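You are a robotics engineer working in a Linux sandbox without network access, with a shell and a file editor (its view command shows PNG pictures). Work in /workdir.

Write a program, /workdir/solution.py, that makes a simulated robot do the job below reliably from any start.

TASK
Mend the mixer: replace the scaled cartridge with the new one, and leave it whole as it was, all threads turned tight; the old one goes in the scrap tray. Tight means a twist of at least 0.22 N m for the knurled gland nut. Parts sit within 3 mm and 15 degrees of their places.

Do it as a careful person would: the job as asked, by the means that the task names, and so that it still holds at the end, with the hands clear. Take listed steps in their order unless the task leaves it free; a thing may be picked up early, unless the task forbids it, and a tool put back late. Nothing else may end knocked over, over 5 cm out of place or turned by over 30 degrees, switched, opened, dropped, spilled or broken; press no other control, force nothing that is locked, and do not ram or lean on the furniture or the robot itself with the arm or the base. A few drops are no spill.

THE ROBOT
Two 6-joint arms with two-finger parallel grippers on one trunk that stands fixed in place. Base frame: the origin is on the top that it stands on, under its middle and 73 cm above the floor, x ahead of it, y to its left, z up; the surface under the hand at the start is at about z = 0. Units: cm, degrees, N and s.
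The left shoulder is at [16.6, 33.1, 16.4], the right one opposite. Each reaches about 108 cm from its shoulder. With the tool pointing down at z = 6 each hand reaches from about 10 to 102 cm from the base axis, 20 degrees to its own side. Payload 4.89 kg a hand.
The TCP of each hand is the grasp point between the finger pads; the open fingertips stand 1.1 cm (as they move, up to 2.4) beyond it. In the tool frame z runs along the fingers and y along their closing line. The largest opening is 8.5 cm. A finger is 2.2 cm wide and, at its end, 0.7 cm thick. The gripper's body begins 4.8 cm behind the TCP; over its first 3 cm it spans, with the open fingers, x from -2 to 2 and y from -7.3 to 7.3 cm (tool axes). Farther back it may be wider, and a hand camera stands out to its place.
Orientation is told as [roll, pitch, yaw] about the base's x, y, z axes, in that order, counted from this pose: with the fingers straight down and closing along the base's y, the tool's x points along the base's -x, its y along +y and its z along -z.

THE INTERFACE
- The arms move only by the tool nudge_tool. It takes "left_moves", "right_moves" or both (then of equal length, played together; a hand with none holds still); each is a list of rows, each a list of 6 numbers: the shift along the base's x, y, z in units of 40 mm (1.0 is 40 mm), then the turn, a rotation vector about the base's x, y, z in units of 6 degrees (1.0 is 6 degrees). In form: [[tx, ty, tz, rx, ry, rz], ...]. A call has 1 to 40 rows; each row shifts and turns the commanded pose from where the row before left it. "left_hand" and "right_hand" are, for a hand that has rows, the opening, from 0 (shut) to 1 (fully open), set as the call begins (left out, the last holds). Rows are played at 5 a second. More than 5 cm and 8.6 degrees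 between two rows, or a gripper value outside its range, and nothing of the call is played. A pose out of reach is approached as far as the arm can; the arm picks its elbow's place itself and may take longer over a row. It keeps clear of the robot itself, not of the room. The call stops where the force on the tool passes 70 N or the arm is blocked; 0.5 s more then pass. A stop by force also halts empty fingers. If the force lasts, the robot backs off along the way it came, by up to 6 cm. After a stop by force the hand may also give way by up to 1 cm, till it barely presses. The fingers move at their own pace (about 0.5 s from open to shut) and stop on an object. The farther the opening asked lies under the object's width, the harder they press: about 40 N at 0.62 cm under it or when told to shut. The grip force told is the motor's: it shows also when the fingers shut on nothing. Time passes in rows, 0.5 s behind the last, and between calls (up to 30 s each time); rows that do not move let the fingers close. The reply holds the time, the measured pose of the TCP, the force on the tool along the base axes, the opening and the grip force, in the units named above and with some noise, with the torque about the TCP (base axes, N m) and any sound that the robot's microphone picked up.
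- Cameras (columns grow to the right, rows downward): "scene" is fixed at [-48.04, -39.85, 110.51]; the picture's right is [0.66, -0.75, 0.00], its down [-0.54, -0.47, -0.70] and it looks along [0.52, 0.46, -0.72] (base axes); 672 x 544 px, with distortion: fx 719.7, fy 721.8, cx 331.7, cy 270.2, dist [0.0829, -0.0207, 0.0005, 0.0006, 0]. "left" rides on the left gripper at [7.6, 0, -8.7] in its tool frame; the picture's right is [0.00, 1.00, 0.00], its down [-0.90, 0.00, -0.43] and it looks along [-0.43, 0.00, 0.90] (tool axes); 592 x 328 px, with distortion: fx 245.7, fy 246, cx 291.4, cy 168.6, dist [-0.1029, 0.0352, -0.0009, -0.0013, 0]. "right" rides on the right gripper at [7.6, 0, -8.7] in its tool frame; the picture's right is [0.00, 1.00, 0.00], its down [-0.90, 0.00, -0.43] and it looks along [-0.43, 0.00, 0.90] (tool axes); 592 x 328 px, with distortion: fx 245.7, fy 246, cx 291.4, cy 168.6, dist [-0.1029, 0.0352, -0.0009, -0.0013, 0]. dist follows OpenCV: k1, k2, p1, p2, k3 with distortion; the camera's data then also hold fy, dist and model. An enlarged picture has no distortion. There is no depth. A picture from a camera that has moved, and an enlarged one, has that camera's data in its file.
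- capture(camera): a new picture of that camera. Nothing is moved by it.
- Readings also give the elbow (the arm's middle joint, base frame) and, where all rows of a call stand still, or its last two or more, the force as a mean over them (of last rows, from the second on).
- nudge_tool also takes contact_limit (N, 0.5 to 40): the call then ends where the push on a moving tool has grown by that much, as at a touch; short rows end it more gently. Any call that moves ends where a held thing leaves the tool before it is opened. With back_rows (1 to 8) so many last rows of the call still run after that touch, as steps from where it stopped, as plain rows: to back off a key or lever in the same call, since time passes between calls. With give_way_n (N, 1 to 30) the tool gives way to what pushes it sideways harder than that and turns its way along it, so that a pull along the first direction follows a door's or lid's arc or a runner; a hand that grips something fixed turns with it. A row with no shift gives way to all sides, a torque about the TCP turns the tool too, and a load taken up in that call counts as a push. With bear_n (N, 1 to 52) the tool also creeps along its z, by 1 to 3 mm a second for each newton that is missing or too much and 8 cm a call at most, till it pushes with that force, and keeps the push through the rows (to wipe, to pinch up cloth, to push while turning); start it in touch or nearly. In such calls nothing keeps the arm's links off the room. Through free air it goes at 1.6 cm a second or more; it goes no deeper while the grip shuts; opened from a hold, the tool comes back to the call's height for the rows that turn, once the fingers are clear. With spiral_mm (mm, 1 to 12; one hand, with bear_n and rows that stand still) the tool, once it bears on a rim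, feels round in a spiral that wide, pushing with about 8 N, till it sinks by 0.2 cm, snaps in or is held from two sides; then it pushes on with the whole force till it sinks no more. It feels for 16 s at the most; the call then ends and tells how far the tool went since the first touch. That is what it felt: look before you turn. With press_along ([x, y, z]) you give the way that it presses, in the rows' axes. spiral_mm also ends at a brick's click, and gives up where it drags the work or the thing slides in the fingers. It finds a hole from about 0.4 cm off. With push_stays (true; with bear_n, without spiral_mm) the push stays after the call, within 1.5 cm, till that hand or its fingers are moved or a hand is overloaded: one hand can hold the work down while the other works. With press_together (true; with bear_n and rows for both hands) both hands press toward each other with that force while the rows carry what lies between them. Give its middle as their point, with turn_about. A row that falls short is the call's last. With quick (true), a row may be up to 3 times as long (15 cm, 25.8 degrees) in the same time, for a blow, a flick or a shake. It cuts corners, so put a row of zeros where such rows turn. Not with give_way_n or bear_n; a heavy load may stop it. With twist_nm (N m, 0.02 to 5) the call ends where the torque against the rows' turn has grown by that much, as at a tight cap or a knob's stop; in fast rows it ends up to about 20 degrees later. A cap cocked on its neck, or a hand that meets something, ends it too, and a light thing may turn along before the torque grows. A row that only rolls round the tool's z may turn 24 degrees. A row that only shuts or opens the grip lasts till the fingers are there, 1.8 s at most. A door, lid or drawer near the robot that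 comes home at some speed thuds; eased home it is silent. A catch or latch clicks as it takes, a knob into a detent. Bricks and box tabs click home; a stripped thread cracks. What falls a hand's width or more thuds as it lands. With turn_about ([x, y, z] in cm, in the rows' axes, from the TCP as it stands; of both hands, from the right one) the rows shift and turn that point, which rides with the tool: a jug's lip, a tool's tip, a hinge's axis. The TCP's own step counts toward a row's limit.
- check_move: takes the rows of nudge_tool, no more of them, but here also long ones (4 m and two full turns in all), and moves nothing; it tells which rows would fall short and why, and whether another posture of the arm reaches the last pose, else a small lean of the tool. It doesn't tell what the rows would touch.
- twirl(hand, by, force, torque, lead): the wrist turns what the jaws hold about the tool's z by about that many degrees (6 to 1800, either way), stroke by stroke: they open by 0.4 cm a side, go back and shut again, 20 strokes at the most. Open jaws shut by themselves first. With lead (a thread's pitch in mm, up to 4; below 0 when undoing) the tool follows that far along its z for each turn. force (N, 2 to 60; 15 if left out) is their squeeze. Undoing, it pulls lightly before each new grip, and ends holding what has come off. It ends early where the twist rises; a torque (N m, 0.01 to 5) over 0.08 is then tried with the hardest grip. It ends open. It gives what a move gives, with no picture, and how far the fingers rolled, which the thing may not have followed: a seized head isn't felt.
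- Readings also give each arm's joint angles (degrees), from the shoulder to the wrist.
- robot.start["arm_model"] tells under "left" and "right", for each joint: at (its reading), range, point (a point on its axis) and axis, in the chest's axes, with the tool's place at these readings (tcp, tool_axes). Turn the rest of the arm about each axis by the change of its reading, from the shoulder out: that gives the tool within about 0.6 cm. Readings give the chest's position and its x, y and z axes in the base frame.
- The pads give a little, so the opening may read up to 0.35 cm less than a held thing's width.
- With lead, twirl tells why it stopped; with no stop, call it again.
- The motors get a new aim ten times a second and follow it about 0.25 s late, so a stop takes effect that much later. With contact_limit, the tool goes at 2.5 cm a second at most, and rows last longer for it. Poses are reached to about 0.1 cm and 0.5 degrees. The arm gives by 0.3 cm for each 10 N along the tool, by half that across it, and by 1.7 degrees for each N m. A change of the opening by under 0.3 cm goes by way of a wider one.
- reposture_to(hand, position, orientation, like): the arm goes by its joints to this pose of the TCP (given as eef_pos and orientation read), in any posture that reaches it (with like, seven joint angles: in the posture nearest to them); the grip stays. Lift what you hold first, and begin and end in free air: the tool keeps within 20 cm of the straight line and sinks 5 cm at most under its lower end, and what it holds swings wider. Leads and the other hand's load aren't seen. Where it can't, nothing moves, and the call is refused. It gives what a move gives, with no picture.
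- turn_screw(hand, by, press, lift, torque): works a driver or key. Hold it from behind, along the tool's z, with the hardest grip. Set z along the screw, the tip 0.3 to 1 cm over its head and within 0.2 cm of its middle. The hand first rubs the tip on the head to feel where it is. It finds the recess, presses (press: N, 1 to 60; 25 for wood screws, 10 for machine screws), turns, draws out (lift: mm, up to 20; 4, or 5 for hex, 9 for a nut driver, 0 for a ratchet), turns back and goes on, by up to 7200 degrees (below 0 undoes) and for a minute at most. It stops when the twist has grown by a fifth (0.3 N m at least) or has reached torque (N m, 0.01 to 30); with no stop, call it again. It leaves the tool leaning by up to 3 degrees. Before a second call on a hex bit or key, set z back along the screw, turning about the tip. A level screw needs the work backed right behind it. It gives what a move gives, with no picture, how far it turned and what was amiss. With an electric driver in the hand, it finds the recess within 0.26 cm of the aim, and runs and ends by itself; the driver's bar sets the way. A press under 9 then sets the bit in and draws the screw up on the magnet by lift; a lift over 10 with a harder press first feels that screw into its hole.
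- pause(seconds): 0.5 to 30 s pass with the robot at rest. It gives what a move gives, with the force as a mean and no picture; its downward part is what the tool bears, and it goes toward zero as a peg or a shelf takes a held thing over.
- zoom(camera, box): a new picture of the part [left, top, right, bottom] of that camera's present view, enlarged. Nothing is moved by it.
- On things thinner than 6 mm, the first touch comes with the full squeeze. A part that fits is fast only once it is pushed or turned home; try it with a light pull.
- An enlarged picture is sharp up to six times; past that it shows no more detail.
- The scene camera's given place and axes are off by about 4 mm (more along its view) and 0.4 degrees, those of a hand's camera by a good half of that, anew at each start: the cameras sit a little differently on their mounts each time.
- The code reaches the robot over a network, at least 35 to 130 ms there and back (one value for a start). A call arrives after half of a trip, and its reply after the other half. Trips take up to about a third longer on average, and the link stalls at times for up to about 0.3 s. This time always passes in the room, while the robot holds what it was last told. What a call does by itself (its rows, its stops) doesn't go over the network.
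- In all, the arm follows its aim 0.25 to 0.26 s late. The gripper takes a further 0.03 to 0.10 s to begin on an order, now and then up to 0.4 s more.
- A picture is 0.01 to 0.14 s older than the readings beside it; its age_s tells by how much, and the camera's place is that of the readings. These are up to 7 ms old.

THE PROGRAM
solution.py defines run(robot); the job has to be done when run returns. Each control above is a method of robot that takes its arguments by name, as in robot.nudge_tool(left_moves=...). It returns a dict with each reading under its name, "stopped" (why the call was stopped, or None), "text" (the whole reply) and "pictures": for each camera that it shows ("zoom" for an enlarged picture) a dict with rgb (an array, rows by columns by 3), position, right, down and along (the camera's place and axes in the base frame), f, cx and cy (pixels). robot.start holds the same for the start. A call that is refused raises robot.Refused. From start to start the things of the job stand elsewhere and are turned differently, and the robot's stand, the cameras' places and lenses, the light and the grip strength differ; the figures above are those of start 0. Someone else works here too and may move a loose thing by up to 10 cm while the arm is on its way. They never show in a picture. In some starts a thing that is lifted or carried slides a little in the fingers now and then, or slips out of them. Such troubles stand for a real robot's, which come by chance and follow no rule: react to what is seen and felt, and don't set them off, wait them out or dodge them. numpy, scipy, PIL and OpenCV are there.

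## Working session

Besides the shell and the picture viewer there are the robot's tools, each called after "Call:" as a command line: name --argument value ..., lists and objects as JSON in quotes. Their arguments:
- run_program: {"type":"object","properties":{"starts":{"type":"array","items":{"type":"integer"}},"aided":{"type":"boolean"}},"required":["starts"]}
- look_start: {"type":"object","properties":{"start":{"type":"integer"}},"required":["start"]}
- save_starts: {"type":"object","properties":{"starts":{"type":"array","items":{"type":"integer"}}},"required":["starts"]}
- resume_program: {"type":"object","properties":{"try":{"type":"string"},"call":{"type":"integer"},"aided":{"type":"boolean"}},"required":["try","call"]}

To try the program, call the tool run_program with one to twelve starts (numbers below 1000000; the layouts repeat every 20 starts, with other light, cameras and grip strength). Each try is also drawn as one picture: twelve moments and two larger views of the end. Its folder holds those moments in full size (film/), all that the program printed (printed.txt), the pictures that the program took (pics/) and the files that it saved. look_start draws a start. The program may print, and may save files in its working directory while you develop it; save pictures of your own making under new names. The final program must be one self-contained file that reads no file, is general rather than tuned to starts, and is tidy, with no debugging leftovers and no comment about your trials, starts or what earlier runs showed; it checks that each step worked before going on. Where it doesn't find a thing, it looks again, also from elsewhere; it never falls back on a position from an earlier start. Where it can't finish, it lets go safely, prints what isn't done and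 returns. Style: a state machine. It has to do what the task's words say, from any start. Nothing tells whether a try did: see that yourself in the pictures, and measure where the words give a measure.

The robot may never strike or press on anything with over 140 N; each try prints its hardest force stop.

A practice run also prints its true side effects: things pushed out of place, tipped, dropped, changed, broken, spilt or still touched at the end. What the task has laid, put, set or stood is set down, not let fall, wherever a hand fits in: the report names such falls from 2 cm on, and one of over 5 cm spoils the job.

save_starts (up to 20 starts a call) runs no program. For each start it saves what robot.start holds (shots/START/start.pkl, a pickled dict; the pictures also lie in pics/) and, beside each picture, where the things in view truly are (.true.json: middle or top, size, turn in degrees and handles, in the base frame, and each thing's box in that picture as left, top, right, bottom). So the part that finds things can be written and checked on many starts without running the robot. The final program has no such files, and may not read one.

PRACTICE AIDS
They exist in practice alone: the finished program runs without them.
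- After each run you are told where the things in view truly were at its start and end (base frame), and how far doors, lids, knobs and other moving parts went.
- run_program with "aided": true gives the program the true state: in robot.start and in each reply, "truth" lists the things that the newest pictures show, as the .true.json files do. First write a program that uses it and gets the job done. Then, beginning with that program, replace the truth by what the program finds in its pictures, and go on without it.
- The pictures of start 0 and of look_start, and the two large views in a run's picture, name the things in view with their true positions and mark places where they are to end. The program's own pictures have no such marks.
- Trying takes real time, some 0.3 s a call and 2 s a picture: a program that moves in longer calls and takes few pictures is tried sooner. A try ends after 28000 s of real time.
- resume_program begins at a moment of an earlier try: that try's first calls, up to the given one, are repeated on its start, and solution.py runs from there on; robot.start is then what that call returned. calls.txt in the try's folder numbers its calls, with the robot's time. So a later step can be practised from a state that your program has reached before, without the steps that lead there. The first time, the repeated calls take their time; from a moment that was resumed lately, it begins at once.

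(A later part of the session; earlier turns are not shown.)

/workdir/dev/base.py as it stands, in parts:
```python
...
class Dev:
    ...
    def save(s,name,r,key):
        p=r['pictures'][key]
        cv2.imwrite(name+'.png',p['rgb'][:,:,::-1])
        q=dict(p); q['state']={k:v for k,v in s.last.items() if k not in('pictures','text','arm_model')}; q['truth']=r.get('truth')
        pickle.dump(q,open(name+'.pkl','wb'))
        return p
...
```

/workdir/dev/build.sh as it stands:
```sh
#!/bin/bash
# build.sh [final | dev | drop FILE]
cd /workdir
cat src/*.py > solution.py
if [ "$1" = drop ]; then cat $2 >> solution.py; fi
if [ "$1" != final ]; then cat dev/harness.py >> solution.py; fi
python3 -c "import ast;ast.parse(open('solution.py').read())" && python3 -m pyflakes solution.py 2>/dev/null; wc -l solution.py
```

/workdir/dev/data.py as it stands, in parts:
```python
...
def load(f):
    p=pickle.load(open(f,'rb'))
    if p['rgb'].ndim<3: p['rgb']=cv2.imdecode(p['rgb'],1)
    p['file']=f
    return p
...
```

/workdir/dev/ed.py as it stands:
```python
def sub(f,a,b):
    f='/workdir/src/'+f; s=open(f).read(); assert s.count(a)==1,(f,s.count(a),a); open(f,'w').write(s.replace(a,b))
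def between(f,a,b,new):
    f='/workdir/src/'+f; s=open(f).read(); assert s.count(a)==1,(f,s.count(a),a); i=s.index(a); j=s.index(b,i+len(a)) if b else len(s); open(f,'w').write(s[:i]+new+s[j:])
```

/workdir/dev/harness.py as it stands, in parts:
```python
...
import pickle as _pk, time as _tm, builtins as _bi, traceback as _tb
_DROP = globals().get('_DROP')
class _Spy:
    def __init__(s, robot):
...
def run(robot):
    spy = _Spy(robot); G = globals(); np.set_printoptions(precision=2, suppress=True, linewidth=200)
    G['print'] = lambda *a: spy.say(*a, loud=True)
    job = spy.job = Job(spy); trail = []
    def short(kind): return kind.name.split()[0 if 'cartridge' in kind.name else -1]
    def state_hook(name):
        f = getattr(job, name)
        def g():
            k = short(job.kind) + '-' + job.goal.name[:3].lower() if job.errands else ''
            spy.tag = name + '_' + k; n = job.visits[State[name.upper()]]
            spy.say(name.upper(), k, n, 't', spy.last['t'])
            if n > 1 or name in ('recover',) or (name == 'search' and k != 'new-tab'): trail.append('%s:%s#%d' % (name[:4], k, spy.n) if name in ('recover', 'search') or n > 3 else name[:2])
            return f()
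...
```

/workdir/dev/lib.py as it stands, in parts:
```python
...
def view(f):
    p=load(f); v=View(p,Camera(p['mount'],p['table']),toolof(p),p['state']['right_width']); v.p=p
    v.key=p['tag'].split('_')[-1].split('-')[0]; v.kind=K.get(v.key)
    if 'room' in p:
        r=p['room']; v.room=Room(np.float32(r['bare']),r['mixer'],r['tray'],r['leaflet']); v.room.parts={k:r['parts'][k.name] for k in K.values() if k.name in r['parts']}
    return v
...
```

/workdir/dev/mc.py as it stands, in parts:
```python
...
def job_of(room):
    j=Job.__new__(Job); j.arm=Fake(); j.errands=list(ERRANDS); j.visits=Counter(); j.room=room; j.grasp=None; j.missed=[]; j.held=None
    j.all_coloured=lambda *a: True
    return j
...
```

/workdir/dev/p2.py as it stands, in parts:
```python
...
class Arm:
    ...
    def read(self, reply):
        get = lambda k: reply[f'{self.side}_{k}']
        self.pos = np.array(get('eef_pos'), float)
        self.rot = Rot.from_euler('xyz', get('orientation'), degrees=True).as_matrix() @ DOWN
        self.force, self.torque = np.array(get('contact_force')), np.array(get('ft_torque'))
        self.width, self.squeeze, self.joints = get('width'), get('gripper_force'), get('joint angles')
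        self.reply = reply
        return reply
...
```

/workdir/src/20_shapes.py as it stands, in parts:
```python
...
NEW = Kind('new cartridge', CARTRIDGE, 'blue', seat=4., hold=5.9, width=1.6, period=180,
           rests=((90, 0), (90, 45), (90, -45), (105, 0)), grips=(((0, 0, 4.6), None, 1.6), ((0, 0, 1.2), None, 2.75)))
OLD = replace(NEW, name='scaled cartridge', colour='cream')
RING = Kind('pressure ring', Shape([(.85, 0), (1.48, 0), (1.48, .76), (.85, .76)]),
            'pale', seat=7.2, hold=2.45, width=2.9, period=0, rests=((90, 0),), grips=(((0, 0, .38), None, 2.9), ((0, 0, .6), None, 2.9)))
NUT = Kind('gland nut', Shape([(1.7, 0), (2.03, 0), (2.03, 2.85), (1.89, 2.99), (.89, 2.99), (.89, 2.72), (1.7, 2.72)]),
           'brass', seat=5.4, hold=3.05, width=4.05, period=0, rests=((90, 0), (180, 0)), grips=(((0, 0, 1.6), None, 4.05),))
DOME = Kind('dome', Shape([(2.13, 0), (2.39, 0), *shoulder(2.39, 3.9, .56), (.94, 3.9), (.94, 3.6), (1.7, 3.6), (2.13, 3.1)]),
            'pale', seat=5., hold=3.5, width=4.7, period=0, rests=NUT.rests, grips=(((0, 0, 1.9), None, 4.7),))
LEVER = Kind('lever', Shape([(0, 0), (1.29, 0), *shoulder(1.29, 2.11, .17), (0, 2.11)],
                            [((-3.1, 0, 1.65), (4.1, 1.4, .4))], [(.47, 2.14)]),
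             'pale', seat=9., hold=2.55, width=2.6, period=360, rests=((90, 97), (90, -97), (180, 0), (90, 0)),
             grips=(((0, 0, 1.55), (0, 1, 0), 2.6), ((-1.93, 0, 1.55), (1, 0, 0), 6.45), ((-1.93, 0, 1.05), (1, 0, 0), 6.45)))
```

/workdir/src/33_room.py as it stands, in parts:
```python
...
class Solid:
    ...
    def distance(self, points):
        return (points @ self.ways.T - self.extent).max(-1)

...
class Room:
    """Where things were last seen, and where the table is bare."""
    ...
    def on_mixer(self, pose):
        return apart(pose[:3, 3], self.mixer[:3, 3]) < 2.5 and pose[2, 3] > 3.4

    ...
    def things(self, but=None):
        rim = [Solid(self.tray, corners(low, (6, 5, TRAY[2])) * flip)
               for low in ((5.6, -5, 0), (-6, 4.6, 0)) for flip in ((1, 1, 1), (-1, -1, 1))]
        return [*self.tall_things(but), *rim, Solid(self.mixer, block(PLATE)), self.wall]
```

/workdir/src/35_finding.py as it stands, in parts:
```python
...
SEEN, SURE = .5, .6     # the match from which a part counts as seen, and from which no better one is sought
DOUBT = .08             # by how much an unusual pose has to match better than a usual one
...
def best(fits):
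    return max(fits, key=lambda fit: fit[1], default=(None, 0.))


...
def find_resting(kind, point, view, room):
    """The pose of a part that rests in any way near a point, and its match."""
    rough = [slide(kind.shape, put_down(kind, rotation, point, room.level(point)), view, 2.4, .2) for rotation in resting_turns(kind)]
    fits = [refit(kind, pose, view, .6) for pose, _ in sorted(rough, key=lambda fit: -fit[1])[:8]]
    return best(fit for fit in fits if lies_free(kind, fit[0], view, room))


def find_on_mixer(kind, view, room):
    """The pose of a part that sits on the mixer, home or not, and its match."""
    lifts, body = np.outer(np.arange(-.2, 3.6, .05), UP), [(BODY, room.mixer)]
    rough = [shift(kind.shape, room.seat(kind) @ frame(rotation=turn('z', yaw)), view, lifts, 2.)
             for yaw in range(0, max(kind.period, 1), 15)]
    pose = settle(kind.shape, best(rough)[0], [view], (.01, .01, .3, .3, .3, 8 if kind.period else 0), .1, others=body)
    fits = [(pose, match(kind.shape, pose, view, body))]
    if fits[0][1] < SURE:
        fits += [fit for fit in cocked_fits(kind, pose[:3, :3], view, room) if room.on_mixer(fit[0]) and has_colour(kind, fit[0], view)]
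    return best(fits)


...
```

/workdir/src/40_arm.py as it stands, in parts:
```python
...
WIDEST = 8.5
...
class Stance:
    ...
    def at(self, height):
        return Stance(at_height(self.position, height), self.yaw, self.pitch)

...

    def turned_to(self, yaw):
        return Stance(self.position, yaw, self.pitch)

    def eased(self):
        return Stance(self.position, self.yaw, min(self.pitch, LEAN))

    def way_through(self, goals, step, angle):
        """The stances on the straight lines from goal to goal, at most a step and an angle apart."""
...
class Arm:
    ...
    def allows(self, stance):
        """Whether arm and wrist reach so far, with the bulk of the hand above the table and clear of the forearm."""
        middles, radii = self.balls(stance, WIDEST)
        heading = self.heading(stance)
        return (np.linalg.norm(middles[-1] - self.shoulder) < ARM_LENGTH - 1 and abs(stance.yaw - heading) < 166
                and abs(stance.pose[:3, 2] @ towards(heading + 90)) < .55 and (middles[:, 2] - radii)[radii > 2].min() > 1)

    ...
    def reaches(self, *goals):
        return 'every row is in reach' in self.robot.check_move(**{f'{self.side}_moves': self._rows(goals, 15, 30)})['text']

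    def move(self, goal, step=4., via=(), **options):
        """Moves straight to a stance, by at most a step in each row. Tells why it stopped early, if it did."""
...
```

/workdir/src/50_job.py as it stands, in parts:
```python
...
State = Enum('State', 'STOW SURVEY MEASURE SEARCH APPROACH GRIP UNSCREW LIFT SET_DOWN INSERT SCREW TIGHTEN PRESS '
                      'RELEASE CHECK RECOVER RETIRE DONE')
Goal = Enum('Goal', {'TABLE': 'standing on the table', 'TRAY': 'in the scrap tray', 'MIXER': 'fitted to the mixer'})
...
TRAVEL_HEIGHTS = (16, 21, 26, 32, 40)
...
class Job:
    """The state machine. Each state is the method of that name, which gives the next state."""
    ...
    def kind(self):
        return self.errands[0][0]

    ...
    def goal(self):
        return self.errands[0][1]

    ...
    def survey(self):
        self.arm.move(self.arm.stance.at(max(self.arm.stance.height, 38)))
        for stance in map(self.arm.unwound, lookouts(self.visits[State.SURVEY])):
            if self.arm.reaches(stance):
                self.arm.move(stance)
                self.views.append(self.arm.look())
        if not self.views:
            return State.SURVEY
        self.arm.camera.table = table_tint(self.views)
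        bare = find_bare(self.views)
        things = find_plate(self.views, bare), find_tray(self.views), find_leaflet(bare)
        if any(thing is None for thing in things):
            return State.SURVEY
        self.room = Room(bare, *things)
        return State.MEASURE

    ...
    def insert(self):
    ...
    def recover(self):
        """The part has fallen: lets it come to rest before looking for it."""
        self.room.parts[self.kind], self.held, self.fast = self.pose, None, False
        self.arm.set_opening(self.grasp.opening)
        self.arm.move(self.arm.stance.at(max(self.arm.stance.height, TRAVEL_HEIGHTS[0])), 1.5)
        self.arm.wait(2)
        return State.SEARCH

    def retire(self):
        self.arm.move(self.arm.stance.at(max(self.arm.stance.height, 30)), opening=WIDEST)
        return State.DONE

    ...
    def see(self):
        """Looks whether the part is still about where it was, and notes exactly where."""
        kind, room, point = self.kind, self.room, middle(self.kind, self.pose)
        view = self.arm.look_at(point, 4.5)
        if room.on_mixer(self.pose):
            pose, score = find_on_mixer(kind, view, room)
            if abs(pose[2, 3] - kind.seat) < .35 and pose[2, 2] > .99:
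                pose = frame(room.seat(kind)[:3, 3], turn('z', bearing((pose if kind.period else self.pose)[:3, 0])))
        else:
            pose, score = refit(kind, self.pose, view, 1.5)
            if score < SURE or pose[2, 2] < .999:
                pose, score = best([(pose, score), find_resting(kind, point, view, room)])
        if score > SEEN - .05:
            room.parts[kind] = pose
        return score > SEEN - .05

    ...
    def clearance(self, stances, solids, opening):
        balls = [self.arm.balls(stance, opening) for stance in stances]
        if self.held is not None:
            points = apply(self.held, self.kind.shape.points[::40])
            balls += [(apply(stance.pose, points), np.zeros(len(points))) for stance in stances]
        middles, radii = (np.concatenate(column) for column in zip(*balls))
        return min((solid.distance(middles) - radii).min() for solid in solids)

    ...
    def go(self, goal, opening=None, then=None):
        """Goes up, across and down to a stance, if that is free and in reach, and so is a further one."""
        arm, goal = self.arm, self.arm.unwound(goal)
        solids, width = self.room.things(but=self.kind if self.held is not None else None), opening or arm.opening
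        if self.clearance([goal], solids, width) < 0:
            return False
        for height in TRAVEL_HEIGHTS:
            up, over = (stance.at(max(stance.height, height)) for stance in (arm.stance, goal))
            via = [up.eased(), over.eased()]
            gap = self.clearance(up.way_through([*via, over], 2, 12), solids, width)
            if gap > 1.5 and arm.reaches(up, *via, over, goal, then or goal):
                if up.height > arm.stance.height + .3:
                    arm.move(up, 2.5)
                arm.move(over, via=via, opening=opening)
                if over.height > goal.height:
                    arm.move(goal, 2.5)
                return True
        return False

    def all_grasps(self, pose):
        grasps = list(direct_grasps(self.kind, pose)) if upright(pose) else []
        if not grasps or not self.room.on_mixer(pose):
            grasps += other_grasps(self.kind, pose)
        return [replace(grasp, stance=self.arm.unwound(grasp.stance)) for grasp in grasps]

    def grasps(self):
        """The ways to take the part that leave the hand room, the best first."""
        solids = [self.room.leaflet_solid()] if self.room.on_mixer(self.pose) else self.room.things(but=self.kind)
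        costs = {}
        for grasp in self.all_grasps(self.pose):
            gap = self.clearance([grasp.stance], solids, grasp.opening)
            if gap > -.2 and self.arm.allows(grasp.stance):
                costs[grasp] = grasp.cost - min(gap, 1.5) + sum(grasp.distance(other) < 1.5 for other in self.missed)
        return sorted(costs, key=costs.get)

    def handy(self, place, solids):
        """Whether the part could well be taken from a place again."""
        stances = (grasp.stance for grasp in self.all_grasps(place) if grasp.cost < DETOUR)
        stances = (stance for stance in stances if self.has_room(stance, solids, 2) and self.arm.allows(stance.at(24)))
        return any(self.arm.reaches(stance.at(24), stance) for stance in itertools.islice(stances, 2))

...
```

```bash
cd /workdir; grep -h "" runs/030_start223/log.txt | cut -c1-220 | sed -n '/## RECOVER scaled-tra 1/,/## RECOVER scaled-tra 2/p' | head -70; ls runs/030_start223/pics | tail -70 | head -30; sed -n 1,60p dev/lib.py
```

```text
## RECOVER scaled-tra 1 t 224.1
177 nudge {moves: 1, hand: 0.42} t=225.0 p=[31.57, 7.76, 17.57] o=[0.3, -0.1, 0.1] F=[0.1, 0.4, 0.2] T=0.02 w=3.53 gf=0.0 
178 nudge {moves: 1} t=225.8 p=[31.62, 7.76, 17.61] o=[-0.4, -0.3, 0.1] F=[0.7, -0.4, 0.3] T=0.0 w=3.53 gf=0.0 
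179 pause {seconds: 2} t=228.3 p=[31.61, 7.77, 17.61] o=[-0.4, -0.3, 0.1] F=[-0.2, 1.5, 0.5] T=0.02 w=3.53 gf=0.1 
## SEARCH scaled-tra 1 t 228.3
181 nudge {moves: 2, hand: 1.0} t=229.4 p=[31.59, 7.8, 24.17] o=[-0.2, 0.2, 0.1] F=[0.5, 0.2, 0.1] T=0.02 w=8.54 gf=0.1 
182 capture search_scaled-tra
183 zoom search_scaled-tra
##    find_resting scaled 0.60 foot [38.47 23.71  1.26] tilt 90 yaw 164 | err [-0.23 -0.02 -0.04] tilt 90 dyaw -89 (4.0s)
## APPROACH scaled-tra 2 t 229.4
185 nudge {moves: 16, hand: 1.0} t=237.4 p=[38.63, 24.37, 15.99] o=[-0.3, 14.8, -106.0] F=[-0.4, 0.1, 0.5] T=0.0 w=8.54 gf=0.1 
186 nudge {moves: 3} t=238.6 p=[38.58, 24.36, 9.67] o=[-0.3, 14.9, -105.8] F=[-0.5, -0.8, 0.2] T=0.01 w=8.54 gf=0.0 
187 zoom approach_scaled-tra
##    refit scaled 0.62 foot [38.69 23.74  1.26] tilt 90 yaw 164 | err [-0.01  0.01 -0.04] tilt 90 dyaw -89 (0.3s)
##    find_resting scaled 0.62 foot [38.69 23.74  1.26] tilt 90 yaw 164 | err [-0.01  0.01 -0.04] tilt 90 dyaw -89 (3.9s)
188 nudge {moves: 5, hand: 0.56} t=244.5 p=[38.77, 24.49, 5.81] o=[-0.3, 14.8, -105.8] F=[0.3, 0.0, 0.8] T=0.0 w=4.71 gf=0.2 
189 zoom approach_scaled-tra
##    refit scaled 0.58 foot [38.67 23.73  1.18] tilt 88 yaw 162 | err [-0.03  0.   -0.04] tilt 90 dyaw 89 (0.3s)
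##    find_resting scaled 0.58 foot [38.67 23.73  1.18] tilt 88 yaw 162 | err [-0.03  0.   -0.04] tilt 90 dyaw 89 (4.0s)
## GRIP scaled-tra 2 t 244.5
190 nudge {moves: 1, hand: 0.56} t=249.7 p=[38.85, 24.58, 5.92] o=[-0.3, 14.9, -105.8] F=[0.3, -0.4, 0.2] T=0.01 w=4.71 gf=0.1 
191 nudge {moves: 11, contact_limit: 6} t=252.4 p=[38.86, 24.52, 2.56] o=[-0.3, 14.8, -105.8] F=[-0.2, 0.1, 0.2] T=-0.02 w=4.71 gf=0.0 
192 nudge {moves: 1, hand: 0.0} t=253.4 p=[38.89, 24.54, 2.64] o=[0.0, 15.1, -105.8] F=[0.1, 0.5, 3.2] T=0.01 w=2.54 gf=25.2 
## LIFT scaled-tra 2 t 253.4
193 nudge {moves: 5} t=254.9 p=[38.87, 24.5, 4.15] o=[-0.2, 14.9, -105.8] F=[-0.9, 0.2, -0.3] T=-0.05 w=2.54 gf=25.4 
194 nudge {moves: 8} t=257.1 p=[38.79, 24.66, 16.07] o=[-0.2, 14.9, -105.8] F=[0.6, 0.5, -0.4] T=0.02 w=0.0 gf=20.6 heard: thud
## RECOVER scaled-tra 2 t 257.1
242_zoom.json
242_zoom.png
243_zoom.json
243_zoom.png
247_right.json
247_right.png
248_zoom.json
248_zoom.png
251_right.json
251_right.png
252_zoom.json
252_zoom.png
253_zoom.json
253_zoom.png
257_right.json
257_right.png
258_zoom.json
258_zoom.png
261_right.json
261_right.png
262_zoom.json
262_zoom.png
263_zoom.json
263_zoom.png
267_right.json
267_right.png
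268_zoom.json
268_zoom.png
269_zoom.json
269_zoom.png
import sys,glob; sys.path.insert(0,'/workdir/dev')
from data import *
for _f in sorted(glob.glob('/workdir/src/[1-5]*.py')): exec(compile(open(_f).read(),_f,'exec'))
np.set_printoptions(precision=2,suppress=True,linewidth=200)
K=dict(new=NEW,scaled=OLD,ring=RING,nut=NUT,dome=DOME,lever=LEVER)
def toolof(p):
    st=p['state']; return frame(st['right_eef_pos'],turn('xyz',*st['right_orientation'])@np.diag([-1.,1,-1]))
def view(f):
    p=load(f); v=View(p,Camera(p['mount'],p['table']),toolof(p),p['state']['right_width']); v.p=p
    v.key=p['tag'].split('_')[-1].split('-')[0]; v.kind=K.get(v.key)
    if 'room' in p:
        r=p['room']; v.room=Room(np.float32(r['bare']),r['mixer'],r['tray'],r['leaflet']); v.room.parts={k:r['parts'][k.name] for k in K.values() if k.name in r['parts']}
    return v
def draw(v,shape,pose,im=None,col=(255,0,255),k=2):
    if im is None: im=cv2.resize(v.rgb,None,fx=k,fy=k,interpolation=cv2.INTER_CUBIC)
    k=im.shape[1]/v.rgb.shape[1]
    for u in v.outline(shape,pose)[1]: cv2.circle(im,tuple(np.int32(((u+.5)*k-.5)*16)),14,col,-1,cv2.LINE_AA,4)
    return im
def crop(v,im,pose,half=3.5,z=1.5):
    k=im.shape[1]/v.rgb.shape[1]; c=apply(pose,(0,0,z)); u=v.project(c)*k; r=int(half*v.scale(c)*k)
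    return cv2.getRectSubPix(im,(2*r,2*r),tuple(map(float,u)))
```

```bash
cd /workdir; python3 -c "
from PIL import Image
import glob
fs=sorted(glob.glob('runs/030_start223/pics/*_right.png'))
print(fs[-16:])
ims=[Image.open(f) for f in fs[-12:-8]]
W,H=ims[0].size
m=Image.new('RGB',(2*W,2*H))
for i,im in enumerate(ims): m.paste(im,((i%2)*W,(i//2)*H))
m.save('/tmp/m223.png')"
```

```text
['runs/030_start223/pics/241_right.png', 'runs/030_start223/pics/247_right.png', 'runs/030_start223/pics/251_right.png', 'runs/030_start223/pics/257_right.png', 'runs/030_start223/pics/261_right.png', 'runs/030_start223/pics/267_right.png', 'runs/030_start223/pics/272_right.png', 'runs/030_start223/pics/277_right.png', 'runs/030_start223/pics/281_right.png', 'runs/030_start223/pics/286_right.png', 'runs/030_start223/pics/290_right.png', 'runs/030_start223/pics/294_right.png', 'runs/030_start223/pics/298_right.png', 'runs/030_start223/pics/303_right.png', 'runs/030_start223/pics/307_right.png', 'runs/030_start223/pics/312_right.png']
```

View /tmp/m223.png

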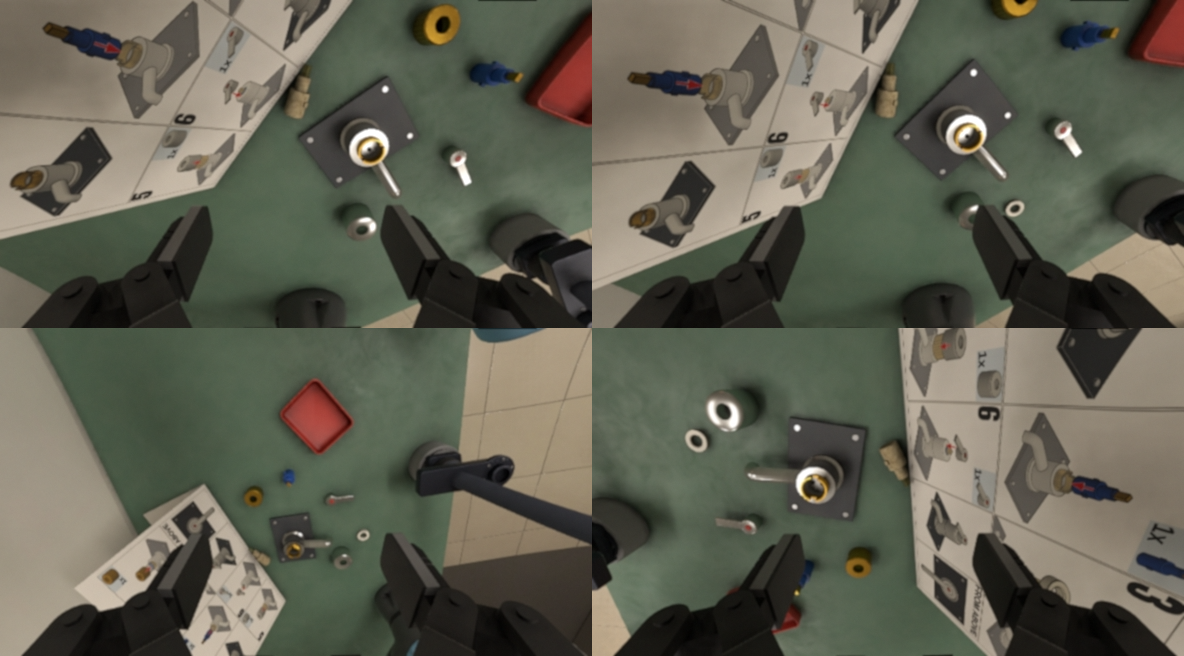

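```bash
cd /workdir; cat > /tmp/e.py <<'EOF'
import sys; sys.path.insert(0,'/workdir/dev'); from ed import *
F,J='src/35_finding.py','src/50_job.py'
sub(F,"    if fits[0][1] < SURE:\n","    if fits[0][1] < SURE or pose[2, 3] > kind.seat + .6:\n")
sub(J,"""                pose, score = best([(pose, score), find_resting(kind, point, view, room)])
""","""                other = find_resting(kind, point, view, room)
                if other[1] > score + DOUBT * (score > SEEN):
                    pose, score = other
""")
sub(J,"""            up, over = (stance.at(max(stance.height, height)) for stance in (arm.stance, goal))
            via = [up.eased(), over.eased()]
            gap = self.clearance(up.way_through([*via, over], 2, 12), solids, width)
            if gap > 1.5 and arm.reaches(up, *via, over, goal, then or goal):
                if up.height > arm.stance.height + .3:
                    arm.move(up, 2.5)
                arm.move(over, via=via, opening=opening)
""","""            up, over = arm.stance.above(height).eased(), goal.above(height)
            gap = self.clearance(up.way_through([over.eased(), over], 2, 12), solids, width)
            if gap > 1.5 and arm.reaches(up, over.eased(), over, goal, then or goal):
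                if up.height > arm.stance.height + .3 or up.pitch < arm.stance.pitch:
                    arm.move(up, 2.5)
                arm.move(over, via=[over.eased()], opening=opening)
""")
sub(J,"self.arm.move(self.arm.stance.at(max(self.arm.stance.height, 38)))","self.arm.move(self.arm.stance.above(38))")
sub(J,"self.arm.move(self.arm.stance.at(max(self.arm.stance.height, TRAVEL_HEIGHTS[0])), 1.5)","self.arm.move(self.arm.stance.above(TRAVEL_HEIGHTS[0]).eased(), 1.5)")
sub(J,"self.arm.move(self.arm.stance.at(max(self.arm.stance.height, 30)), opening=WIDEST)","self.arm.move(self.arm.stance.above(30).eased(), opening=WIDEST)")
sub('src/40_arm.py',"""    def turned_to(self""","""    def above(self, height):
        return self.at(max(self.height, height))

    def turned_to(self""")
between(J,"    def grasps(self):","    def handy(",'''    def grasps(self):
        """The ways to take the part that leave the hand room, the best first; last those that brush the leaflet."""
        leaflet, *others = self.room.things(but=self.kind)
        costs = {}
        for grasp in self.all_grasps(self.pose):
            soft = self.clearance([grasp.stance], [leaflet], grasp.opening)
            hard = soft if self.room.on_mixer(self.pose) and soft > 0 else self.clearance([grasp.stance], others, grasp.opening)
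            if soft > -1.2 and hard > -.2 and self.arm.allows(grasp.stance):
                misses = sum(grasp.distance(other) < 1.5 for other in self.missed)
                costs[grasp] = grasp.cost - min(soft, hard, 1.5) + misses + 3 * (soft < -.2)
        return sorted(costs, key=costs.get)

''')
EOF
cat dev/ed.py; python3 /tmp/e.py; grep -n "def grasps" -A16 src/50_job.py
```

```text
def sub(f,a,b):
    f='/workdir/src/'+f; s=open(f).read(); assert s.count(a)==1,(f,s.count(a),a); open(f,'w').write(s.replace(a,b))
def between(f,a,b,new):
    f='/workdir/src/'+f; s=open(f).read(); assert s.count(a)==1,(f,s.count(a),a); i=s.index(a); j=s.index(b,i+len(a)) if b else len(s); open(f,'w').write(s[:i]+new+s[j:])
395:    def grasps(self):
396-        """The ways to take the part that leave the hand room, the best first."""
397-        solids = [self.room.leaflet_solid()] if self.room.on_mixer(self.pose) else self.room.things(but=self.kind)
398-        costs = {}
399-        for grasp in self.all_grasps(self.pose):
400-            gap = self.clearance([grasp.stance], solids, grasp.opening)
401-            if gap > -.2 and self.arm.allows(grasp.stance):
402-                costs[grasp] = grasp.cost - min(gap, 1.5) + sum(grasp.distance(other) < 1.5 for other in self.missed)
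403-        return sorted(costs, key=costs.get)
404-
405-    def handy(self, place, solids):
406-        """Whether the part could well be taken from a place again."""
407-        stances = (grasp.stance for grasp in self.all_grasps(place) if grasp.cost < DETOUR)
408-        stances = (stance for stance in stances if self.has_room(stance, solids, 2) and self.arm.allows(stance.at(24)))
409-        return any(self.arm.reaches(stance.at(24), stance) for stance in itertools.islice(stances, 2))
410-
411-    def bare_places(self, solids):Traceback (most recent call last):
  File "/tmp/e.py", line 3, in <module>
    sub(F,"    if fits[0][1] < SURE:\n","    if fits[0][1] < SURE or pose[2, 3] > kind.seat + .6:\n")
    ~~~^^^^^^^^^^^^^^^^^^^^^^^^^^^^^^^^^^^^^^^^^^^^^^^^^^^^^^^^^^^^^^^^^^^^^^^^^^^^^^^^^^^^^^^^^^^^^^
  File "/workdir/dev/ed.py", line 2, in sub
    f='/workdir/src/'+f; s=open(f).read(); assert s.count(a)==1,(f,s.count(a),a); open(f,'w').write(s.replace(a,b))
                           ~~~~^^^
FileNotFoundError: [Errno 2] No such file or directory: '/workdir/src/src/35_finding.py'
```

```bash
cd /workdir; sed -i "s#'src/#'#g" /tmp/e.py; python3 - <<'EOF'
s=open('/tmp/e.py').read()
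a=s.index("        costs = {}\n"); b=s.index("            if soft > -1.2")
s=s[:a]+"""        if self.room.on_mixer(self.pose):
            others = [self.room.wall]
        costs = {}
        for grasp in self.all_grasps(self.pose):
            soft, hard = (self.clearance([grasp.stance], solids, grasp.opening) for solids in ([leaflet], others))
"""+s[b:]
open('/tmp/e.py','w').write(s)
EOF
python3 /tmp/e.py; grep -n "def grasps" -A16 src/50_job.py; dev/build.sh dev; cd dev; cat > t9.py <<'EOF'
from lib import *
import mc
v=view(sorted(glob.glob('/workdir/runs/030_start223/2[4-6]*search*.pkl'))[-1])
j=mc.job_of(v.room); j.errands=[(OLD,Goal.TRAY)]
print(j.pose[:3,3], j.pose[:3,2])
leaflet,*others=v.room.things(but=OLD)
for g in j.all_grasps(j.pose):
    print(g.width,round(g.stance.yaw),g.stance.pitch,g.stance.position,'%.2f %.2f'%(j.clearance([g.stance],[leaflet],g.opening),j.clearance([g.stance],others,g.opening)),j.arm.allows(g.stance))
print([(g.width,round(g.stance.yaw),g.stance.pitch) for g in j.grasps()])
EOF
python3 t9.py
```

```text
396:    def grasps(self):
397-        """The ways to take the part that leave the hand room, the best first; last those that brush the leaflet."""
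398-        leaflet, *others = self.room.things(but=self.kind)
399-        if self.room.on_mixer(self.pose):
400-            others = [self.room.wall]
401-        costs = {}
402-        for grasp in self.all_grasps(self.pose):
403-            soft, hard = (self.clearance([grasp.stance], solids, grasp.opening) for solids in ([leaflet], others))
404-            if soft > -1.2 and hard > -.2 and self.arm.allows(grasp.stance):
405-                misses = sum(grasp.distance(other) < 1.5 for other in self.missed)
406-                costs[grasp] = grasp.cost - min(soft, hard, 1.5) + misses + 3 * (soft < -.2)
407-        return sorted(costs, key=costs.get)
408-
409-    def handy(self, place, solids):
410-        """Whether the part could well be taken from a place again."""
411-        stances = (grasp.stance for grasp in self.all_grasps(place) if grasp.cost < DETOUR)
412-        stances = (stance for stance in stances if self.has_room(stance, solids, 2) and self.arm.allows(stance.at(24)))
1495 solution.py
[41.96 20.7   1.46] [ 0.61 -0.79 -0.06]
1.6 -53 0 [44.75 17.05  2.54] -1.81 3.16 True
1.6 -53 15.0 [45.   16.72  2.74] -2.18 3.22 True
1.6 -53 -15.0 [44.49 17.39  2.74] -1.46 3.03 True
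1.6 -53 30 [45.31 16.32  2.77] -2.71 3.31 True
1.6 -53 -30 [44.19 17.79  2.77] -1.29 2.71 True
1.6 127 0 [44.75 17.05  2.54] -1.81 3.16 True
1.6 127 15.0 [44.49 17.39  2.74] -1.46 3.03 True
1.6 127 -15.0 [45.   16.72  2.74] -2.24 3.22 True
1.6 127 30 [44.19 17.79  2.77] -1.29 2.71 True
1.6 127 -30 [45.31 16.32  2.77] -3.93 3.31 True
1.6 127 -30.0 [45.31 16.32  2.77] -3.93 3.31 True
2.75 -53 0 [42.69 19.75  2.56] -1.14 0.75 True
2.75 -53 15.0 [42.9  19.47  2.7 ] -1.51 0.78 True
2.75 -53 -15.0 [42.47 20.03  2.7 ] -0.78 0.83 True
2.75 -53 30 [43.16 19.13  2.73] -2.00 0.96 True
2.75 -53 -30 [42.22 20.37  2.73] -0.63 0.82 True
2.75 127 0 [42.69 19.75  2.56] -1.14 0.75 True
2.75 127 15.0 [42.47 20.03  2.7 ] -0.78 0.83 True
2.75 127 -15.0 [42.9  19.47  2.7 ] -1.51 0.78 True
2.75 127 30 [42.22 20.37  2.73] -0.63 0.82 True
2.75 127 -30 [43.16 19.13  2.73] -2.73 0.96 True
2.75 127 -30.0 [43.33 18.91  3.22] -2.66 1.42 True
6.4 37 0 [43.9  18.16  1.92] -0.99 1.29 True
6.4 37 15.0 [44.09 18.31  2.14] -1.63 1.49 True
6.4 37 -15.0 [43.71 18.02  2.14] -0.78 0.87 True
6.4 37 30 [44.34 18.5   2.23] -5.81 1.77 True
6.4 37 -30 [43.46 17.83  2.23] -0.48 -0.71 True
6.4 217 0 [43.9  18.16  1.92] -4.31 1.29 False
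6.4 217 15.0 [43.71 18.02  2.14] -0.99 1.30 False
6.4 217 -15.0 [44.09 18.31  2.14] -7.26 1.49 False
6.4 217 30 [43.46 17.83  2.23] -0.48 1.24 False
6.4 217 -30 [44.34 18.5   2.23] -9.32 1.77 False
[(2.75, -53, -30), (2.75, 127, 30), (2.75, -53, -15.0), (2.75, 127, 15.0), (np.float64(6.4), 37, -15.0), (np.float64(6.4), 37, 0), (2.75, -53, 0), (2.75, 127, 0)]
```

```bash
cd /workdir; sed -n 193,202p runs/030_start223/calls.txt | cut -c1-150; grep -n "^19[5-9] " runs/030_start223/log.txt | cut -c1-100; ls runs/030_start223/*.pkl | sed -n 45,52p; sed -n '/## CHECK nut-tab 1/,+8p' runs/030_start236/log.txt | cut -c1-140;  sed -n '/## CHECK lever-tab 1/,+8p' runs/030_start229/log.txt | cut -c1-140
```

```text
193 254.9 s nudge_tool
194 257.1 s nudge_tool
195 258.3 s nudge_tool
196 259.1 s nudge_tool
197 261.6 s pause
198 261.7 s check_move
199 263.6 s nudge_tool
200 263.7 s capture
201 263.8 s zoom
202 267.9 s zoom
241:195 nudge {moves: 1, hand: 0.56} t=258.3 p=[38.8, 24.66, 16.06] o=[-0.2, 14.9, -105.8] F=[-0.4, 
242:196 nudge {moves: 1} t=259.1 p=[38.8, 24.66, 16.06] o=[-0.2, 14.9, -105.8] F=[-0.2, 0.1, 0.4] T=
243:197 pause {seconds: 2} t=261.6 p=[38.8, 24.66, 16.06] o=[-0.2, 14.9, -105.8] F=[-0.1, 0.5, -0.7]
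245:199 nudge {moves: 7, hand: 1.0} t=263.6 p=[38.49, 23.85, 24.05] o=[-0.2, 0.0, -65.8] F=[0.3, -0.
runs/030_start223/201_search_scaled-tra.pkl
runs/030_start223/202_search_scaled-tra.pkl
runs/030_start223/205_search_scaled-tra.pkl
runs/030_start223/206_search_scaled-tra.pkl
runs/030_start223/209_search_scaled-tra.pkl
runs/030_start223/210_search_scaled-tra.pkl
runs/030_start223/211_search_scaled-tra.pkl
runs/030_start223/214_search_scaled-tra.pkl
## CHECK nut-tab 1 t 223.9
165 zoom check_nut-tab
##    refit nut 0.82 foot [28.97 24.97  0.  ] tilt 0 yaw 143 | err [-0.03 -0.03 -0.  ] tilt 0 dyaw -0 (0.3s)
## APPROACH ring-tab 1 t 223.9
167 nudge {moves: 3} t=225.7 p=[28.91, 25.11, 16.02] o=[0.0, 0.2, -149.8] F=[0.6, -0.5, 0.6] T=0.02 w=6.13 gf=0.1 
168 nudge {moves: 31, hand: 1.0} t=232.5 p=[23.97, 4.88, 16.67] o=[0.2, -0.1, 0.0] F=[0.2, 0.2, -0.5] T=-0.03 w=8.52 gf=0.1 
169 zoom approach_ring-tab
##    find_on_mixer ring 0.70 foot [24.    5.06  8.64] tilt 24 yaw -2 | err [-0.03  0.01  0.08] tilt 25 dyaw 0 (1.2s)
## APPROACH ring-tab 2 t 232.5
## CHECK lever-tab 1 t 116.2
## SEARCH lever-tab 2 t 116.2
91 nudge {moves: 3} t=117.4 p=[29.57, -9.37, 16.02] o=[-0.1, 14.8, -30.8] F=[0.0, 0.6, 0.2] T=0.0 w=4.59 gf=0.0 head pan, tilt: [-7.7, 61.6]
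92 nudge {moves: 7, hand: 1.0} t=119.4 p=[29.07, -8.98, 23.94] o=[-0.1, 0.2, 9.4] F=[0.0, 1.0, -0.5] T=0.04 w=8.48 gf=0.1 head pan, tilt: [-
93 capture search_lever-tab
94 zoom search_lever-tab
##    find_resting lever 0.88 foot [28.95 -8.98  2.14] tilt 180 yaw 152 | err [ 0.05  0.1  -0.03] tilt 180 dyaw -178 (3.3s)
## APPROACH lever-tab 3 t 119.4
96 nudge {moves: 19, hand: 1.0} t=127.6 p=[30.86, -9.34, 16.01] o=[-0.2, -30.0, -118.5] F=[0.3, 0.8, 0.2] T=0.02 w=8.53 gf=0.0 head pan, til
```

Call:
save_starts --starts '[223,229,232,236]'

```text
shots/223: start.pkl, pics/000_scene.true.json, pics/000_right.true.json, pics/000_left.true.json
shots/229: start.pkl, pics/000_scene.true.json, pics/000_right.true.json, pics/000_left.true.json
shots/232: start.pkl, pics/000_scene.true.json, pics/000_right.true.json, pics/000_left.true.json
shots/236: start.pkl, pics/000_scene.true.json, pics/000_right.true.json, pics/000_left.true.json
```

```bash
cd /workdir; python3 - <<'EOF'
s=open('dev/harness.py').read()
s=s.replace("_DROP = globals().get('_DROP')\n","_DROP = globals().get('_DROP'); _RESUME = globals().get('_RESUME')\n")
s=s.replace("    job = spy.job = Job(spy); trail = []\n","""    if _RESUME:
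        import base64, zlib
        R = _pk.loads(zlib.decompress(base64.b64decode(_RESUME))); R['lens']['rgb'] = np.zeros((328, 592, 3), np.uint8)
        spy.start = {**R['start'], **robot.start, 'pictures': {'right': R['lens']}}; spy.last = spy.start
    job = spy.job = Job(spy); trail = []
    if _RESUME:
        r = R['room']; job.room = Room(np.float32(r['bare']), r['mixer'], r['tray'], r['leaflet'])
        job.room.parts = {k: r['parts'][k.name] for k in (OLD, NEW, RING, NUT, DOME, LEVER) if k.name in r['parts']}
        job.arm.camera.mount, job.arm.camera.table = R['mount'], R['table']
        job.errands = job.errands[R['first']:R['last']]; job.stow = lambda: State[R['state']]
""")
open('dev/harness.py','w').write(s)
EOF
cat > dev/mkresume.py <<'EOF'
# mkresume.py RUN CALL FIRST LAST STATE  -> dev/res.py
import sys,glob,pickle,base64,zlib,os
run,call,first,last,state=sys.argv[1:6]
fs=[f for f in glob.glob('/workdir/runs/%s/*.pkl'%run) if int(os.path.basename(f).split('_')[0])<=int(call)]
p=pickle.load(open(max(fs,key=lambda f:int(os.path.basename(f).split('_')[0])),'rb'))
st=pickle.load(open('/workdir/shots/%s/start.pkl'%run.split('start')[1],'rb'))
lens={k:v for k,v in st['pictures']['right'].items() if k!='rgb'}
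R=dict(start={k:v for k,v in st.items() if k not in('pictures','truth')},lens=lens,room=p['room'],mount=p['mount'],table=p['table'],first=int(first),last=int(last),state=state)
open('/workdir/dev/res.py','w').write('\n_RESUME = %r\n'%base64.b64encode(zlib.compress(pickle.dumps(R))))
EOF
python3 dev/mkresume.py 030_start223 206 5 6 SEARCH; dev/build.sh drop dev/res.py
```

```text
1506 solution.py
```

Call:
resume_program --try "030_start223" --call 206 --aided true

```text
start 223: the program ran to its end; ended at 350 s after 52 calls; force stops 0; side effects: none; picture: runs/032_start223/film.png
truly, at the start (base frame, cm): new cartridge middle [32.2, -2.4, 3.2], turned 123.0 degrees; mixer lever middle [32.0, 15.0, 10.0], turned -90.0 degrees; chrome dome middle [34.0, 15.0, 6.9], turned -90.0 degrees; scrap tray top [24.5, -13.9, 0.4], turned -55.0 degrees; mixer leaflet middle [55.2, 19.3, 13.3], turned -74.0 degrees
truly, at the end (base frame, cm): new cartridge middle [32.2, -2.4, 3.2], turned 123.0 degrees; pressure ring middle [18.4, 16.8, 0.4], turned -86.0 degrees; mixer lever middle [21.2, 5.0, 1.1], turned -87.0 degrees; knurled gland nut middle [40.9, 1.0, 1.5], turned -110.0 degrees; chrome dome middle [23.7, 21.4, 1.9], turned -114.0 degrees; scaled cartridge middle [24.5, -13.5, 3.6], turned -162.0 degrees; scrap tray top [24.5, -13.9, 0.4], turned -55.0 degrees; scrap tray middle [24.5, -13.9, 1.3], turned -55.0 degrees
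[52] Done: the mixer is whole with its new cartridge, and the scaled one is in the tray.
[52] t 349.7 real 105 extra: sear:scaled-tra#0 ap gr li se re ch
```

```bash
cd /workdir; cut -c1-190 runs/032_start223/log.txt | head -40; python3 dev/mkresume.py 030_start229 94 1 2 SEARCH; dev/build.sh drop dev/res.py
```

```text
## STOW scaled-tra 1 t 273.7
## SEARCH scaled-tra 1 t 273.7
2 nudge {moves: 1, hand: 1.0} t=274.6 p=[38.58, 23.88, 24.02] o=[-0.2, 0.2, 44.0] F=[-0.6, 0.4, -1.4] T=-0.01 w=8.54 gf=0.1 
3 capture search_scaled-tra
4 zoom search_scaled-tra
##    find_resting scaled 0.75 foot [39.19 25.07  1.39] tilt 92 yaw 68 | err [-0.02 -0.05 -0.04] tilt 90 dyaw 88 (4.3s)
## APPROACH scaled-tra 1 t 274.6
6 nudge {moves: 11, hand: 1.0} t=282.0 p=[33.96, 26.95, 15.95] o=[0.3, -30.1, -20.1] F=[-0.1, 0.3, 0.5] T=-0.03 w=8.54 gf=0.1 
7 nudge {moves: 3} t=283.2 p=[34.05, 26.94, 9.78] o=[0.2, -30.1, -20.5] F=[0.0, -0.8, 0.3] T=-0.01 w=8.54 gf=0.0 
8 zoom approach_scaled-tra
##    refit scaled 0.66 foot [39.21 25.14  1.21] tilt 89 yaw 72 | err [-0.    0.01 -0.04] tilt 90 dyaw -88 (0.4s)
##    find_resting scaled 0.66 foot [39.21 25.14  1.21] tilt 89 yaw 72 | err [-0.    0.01 -0.04] tilt 90 dyaw -88 (4.3s)
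9 nudge {moves: 5, hand: 0.42} t=289.5 p=[34.12, 26.95, 6.02] o=[0.2, -30.0, -20.0] F=[-0.3, -0.4, 0.2] T=0.0 w=3.63 gf=0.1 
10 zoom approach_scaled-tra
##    refit scaled 0.64 foot [39.19 25.17  1.23] tilt 89 yaw 71 | err [-0.03  0.04 -0.04] tilt 90 dyaw -89 (0.4s)
##    find_resting scaled 0.64 foot [39.19 25.17  1.23] tilt 89 yaw 71 | err [-0.03  0.04 -0.04] tilt 90 dyaw -89 (4.2s)
## GRIP scaled-tra 1 t 289.5
11 nudge {moves: 1, hand: 0.42} t=295.0 p=[34.12, 26.95, 6.04] o=[0.2, -30.0, -20.0] F=[0.4, -0.4, -0.1] T=0.04 w=3.63 gf=0.1 
12 nudge {moves: 12, contact_limit: 6} t=297.9 p=[34.06, 26.94, 2.64] o=[0.2, -30.0, -20.0] F=[-0.2, -0.1, 0.0] T=0.02 w=3.63 gf=0.1 
13 nudge {moves: 1, hand: 0.0} t=298.9 p=[34.05, 26.94, 2.66] o=[0.2, -30.1, -20.0] F=[-0.3, 0.4, 1.0] T=-0.02 w=1.58 gf=25.5 
## LIFT scaled-tra 1 t 298.9
14 nudge {moves: 5} t=300.4 p=[34.13, 26.92, 4.06] o=[0.2, -30.0, -20.0] F=[-0.5, 0.3, 0.2] T=-0.01 w=1.58 gf=25.7 
15 nudge {moves: 8} t=302.6 p=[33.99, 27.01, 15.77] o=[0.2, -30.0, -20.0] F=[-0.3, 0.3, -1.2] T=-0.02 w=1.58 gf=25.5 
16 zoom lift_scaled-tra
##    find_in_hand scaled 0.56 foot [39.12 25.24 14.35] tilt 89 yaw 72 | err [-0.11  0.09 -0.01] tilt 90 dyaw -88 (0.2s)
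## SET_DOWN scaled-tra 1 t 302.6
19 nudge {moves: 15} t=306.7 p=[40.13, -9.73, 15.9] o=[-0.7, 59.2, -31.3] F=[-0.5, 0.1, -0.3] T=0.04 w=1.58 gf=25.9 
20 capture set_down_scaled-tra
21 zoom set_down_scaled-tra
##    find_in_hand scaled 0.58 foot [38.98 -8.98 10.44] tilt 1 yaw 109 | err [-0.04 -0.01  0.04] tilt 1 dyaw 2 (0.2s)
22 nudge {moves: 6} t=308.9 p=[40.1, -9.86, 7.35] o=[-0.6, 59.1, -31.3] F=[0.4, 1.1, -0.5] T=-0.01 w=1.58 gf=25.6 
23 nudge {moves: 5, contact_limit: 5} t=310.5 p=[40.08, -9.71, 5.94] o=[-0.7, 59.1, -31.3] F=[-0.8, -0.3, -0.1] T=-0.02 w=1.58 gf=25.5 
24 nudge {moves: 18, contact_limit: 4} t=312.4 p=[40.12, -9.74, 5.54] o=[-0.6, 59.1, -31.3] F=[-0.1, -0.8, 1.2] T=0.01 w=1.58 gf=25.7 stopped in row 7 (right hand): CONTACT
## RELEASE scaled-tra 1 t 312.4
25 nudge {moves: 1, hand: 0.42} t=313.4 p=[40.08, -9.75, 5.54] o=[-0.6, 59.1, -31.3] F=[0.0, 0.2, -0.5] T=0.03 w=3.58 gf=0.0 
26 nudge {moves: 5} t=314.9 p=[40.07, -9.73, 11.62] o=[-0.6, 59.0, -31.3] F=[-0.6, -0.2, -0.2] T=0.0 w=3.58 gf=0.0 
## CHECK scaled-tra 1 t 314.9
27 zoom check_scaled-tra
##    refit scaled 0.60 foot [38.95 -8.99  0.  ] tilt 0 yaw 108 | err [0.05 0.11 0.  ] tilt 0 dyaw 0 (0.4s)
##    find_resting scaled 0.60 foot [38.95 -8.99 -0.  ] tilt 0 yaw 108 | err [ 0.05  0.11 -0.  ] tilt 0 dyaw 0 (4.5s)
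1506 solution.py
```

Call:
resume_program --try "030_start229" --call 94 --aided true

```text
start 229: the program ran to its end; ended at 695 s after 366 calls; force stops 0; side effects: none; picture: runs/033_start229/film.png
truly, at the start (base frame, cm): new cartridge middle [24.0, -29.6, 3.2], turned -174.0 degrees; mixer lever middle [27.0, 5.0, 10.0], turned -90.0 degrees; chrome dome middle [29.0, 5.0, 6.9], turned -90.0 degrees; scrap tray top [34.5, -26.9, 0.4], turned -87.0 degrees; mixer leaflet middle [53.3, 9.3, 13.3], turned -100.0 degrees; scrap tray middle [34.5, -26.9, 1.3], turned -87.0 degrees
truly, at the end (base frame, cm): new cartridge middle [24.0, -29.6, 3.2], turned -174.0 degrees; mixer lever middle [27.1, -9.0, 1.1], turned 90.0 degrees; chrome dome middle [29.0, 5.0, 6.9], turned -90.0 degrees; scaled cartridge middle [29.0, 5.0, 7.2], turned -90.0 degrees; scrap tray top [34.5, -26.9, 0.4], turned -87.0 degrees; scrap tray middle [34.5, -26.9, 1.3], turned -87.0 degrees; mixer leaflet middle [53.3, 9.3, 13.3], turned -100.0 degrees
[365] Gave up: step SEARCH failed 14 times.
[366] Not done: lever standing on the table.
[366] t 695.2 real 805 extra: sear:lever-tab#0 sear:lever-tab#17 ap gr reco:lever-tab#39 sear:lever-tab#42 ap gr sear:lever-tab#65 appr:lever-tab#70 grip:lever-tab#81 li sear:lever-tab#97 appr:lever-tab#102 grip:lever-tab#108 li reco:lever-tab#113 sear:lever-tab#116 appr:lever-tab#120 grip:lever-tab#131 lift:lever-tab#134 se re ch sear:lever-tab#147 appr:lever-tab#153 grip:lever-tab#159 sear:lever-tab#164 appr:lever-tab#171 grip:lever-tab#182 lift:lever-tab#185 se re ch sear:lever-tab#198 appr:lever-tab#205 grip:lever-tab#211 lift:lever-tab#214 set_:lever-tab#217 rele:lever-tab#225 chec:lever-tab#227 sear:lever-tab#227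 appr:lever-tab#233 grip:lever-tab#239 lift:lever-tab#242 set_:lever-tab#245 rele:lever-tab#253 chec:lever-tab#255 sear:lever-tab#255 appr:lever-tab#261 grip:lever-tab#267 lift:lever-tab#270 set_:lever-tab#273 rele:lever-tab#281 chec:lever-tab#283 sear:lever-tab#283 appr:lever-tab#289 grip:lever-tab#295 lift:lever-tab#298 set_:lever-tab#301 rele:lever-tab#309 chec:lever-tab#311 sear:lever-tab#311 appr:lever-tab#316 grip:lever-tab#322 lift:lever-tab#325 set_:lever-tab#328 rele:lever-tab#336 chec:lever-tab#338 sear:lever-tab#338 appr:lever-tab#343 grip:lever-tab#349 lift:lever-tab#352 set_:lever-tab#355 rele:lever-tab#363 chec:lever-tab#365
```

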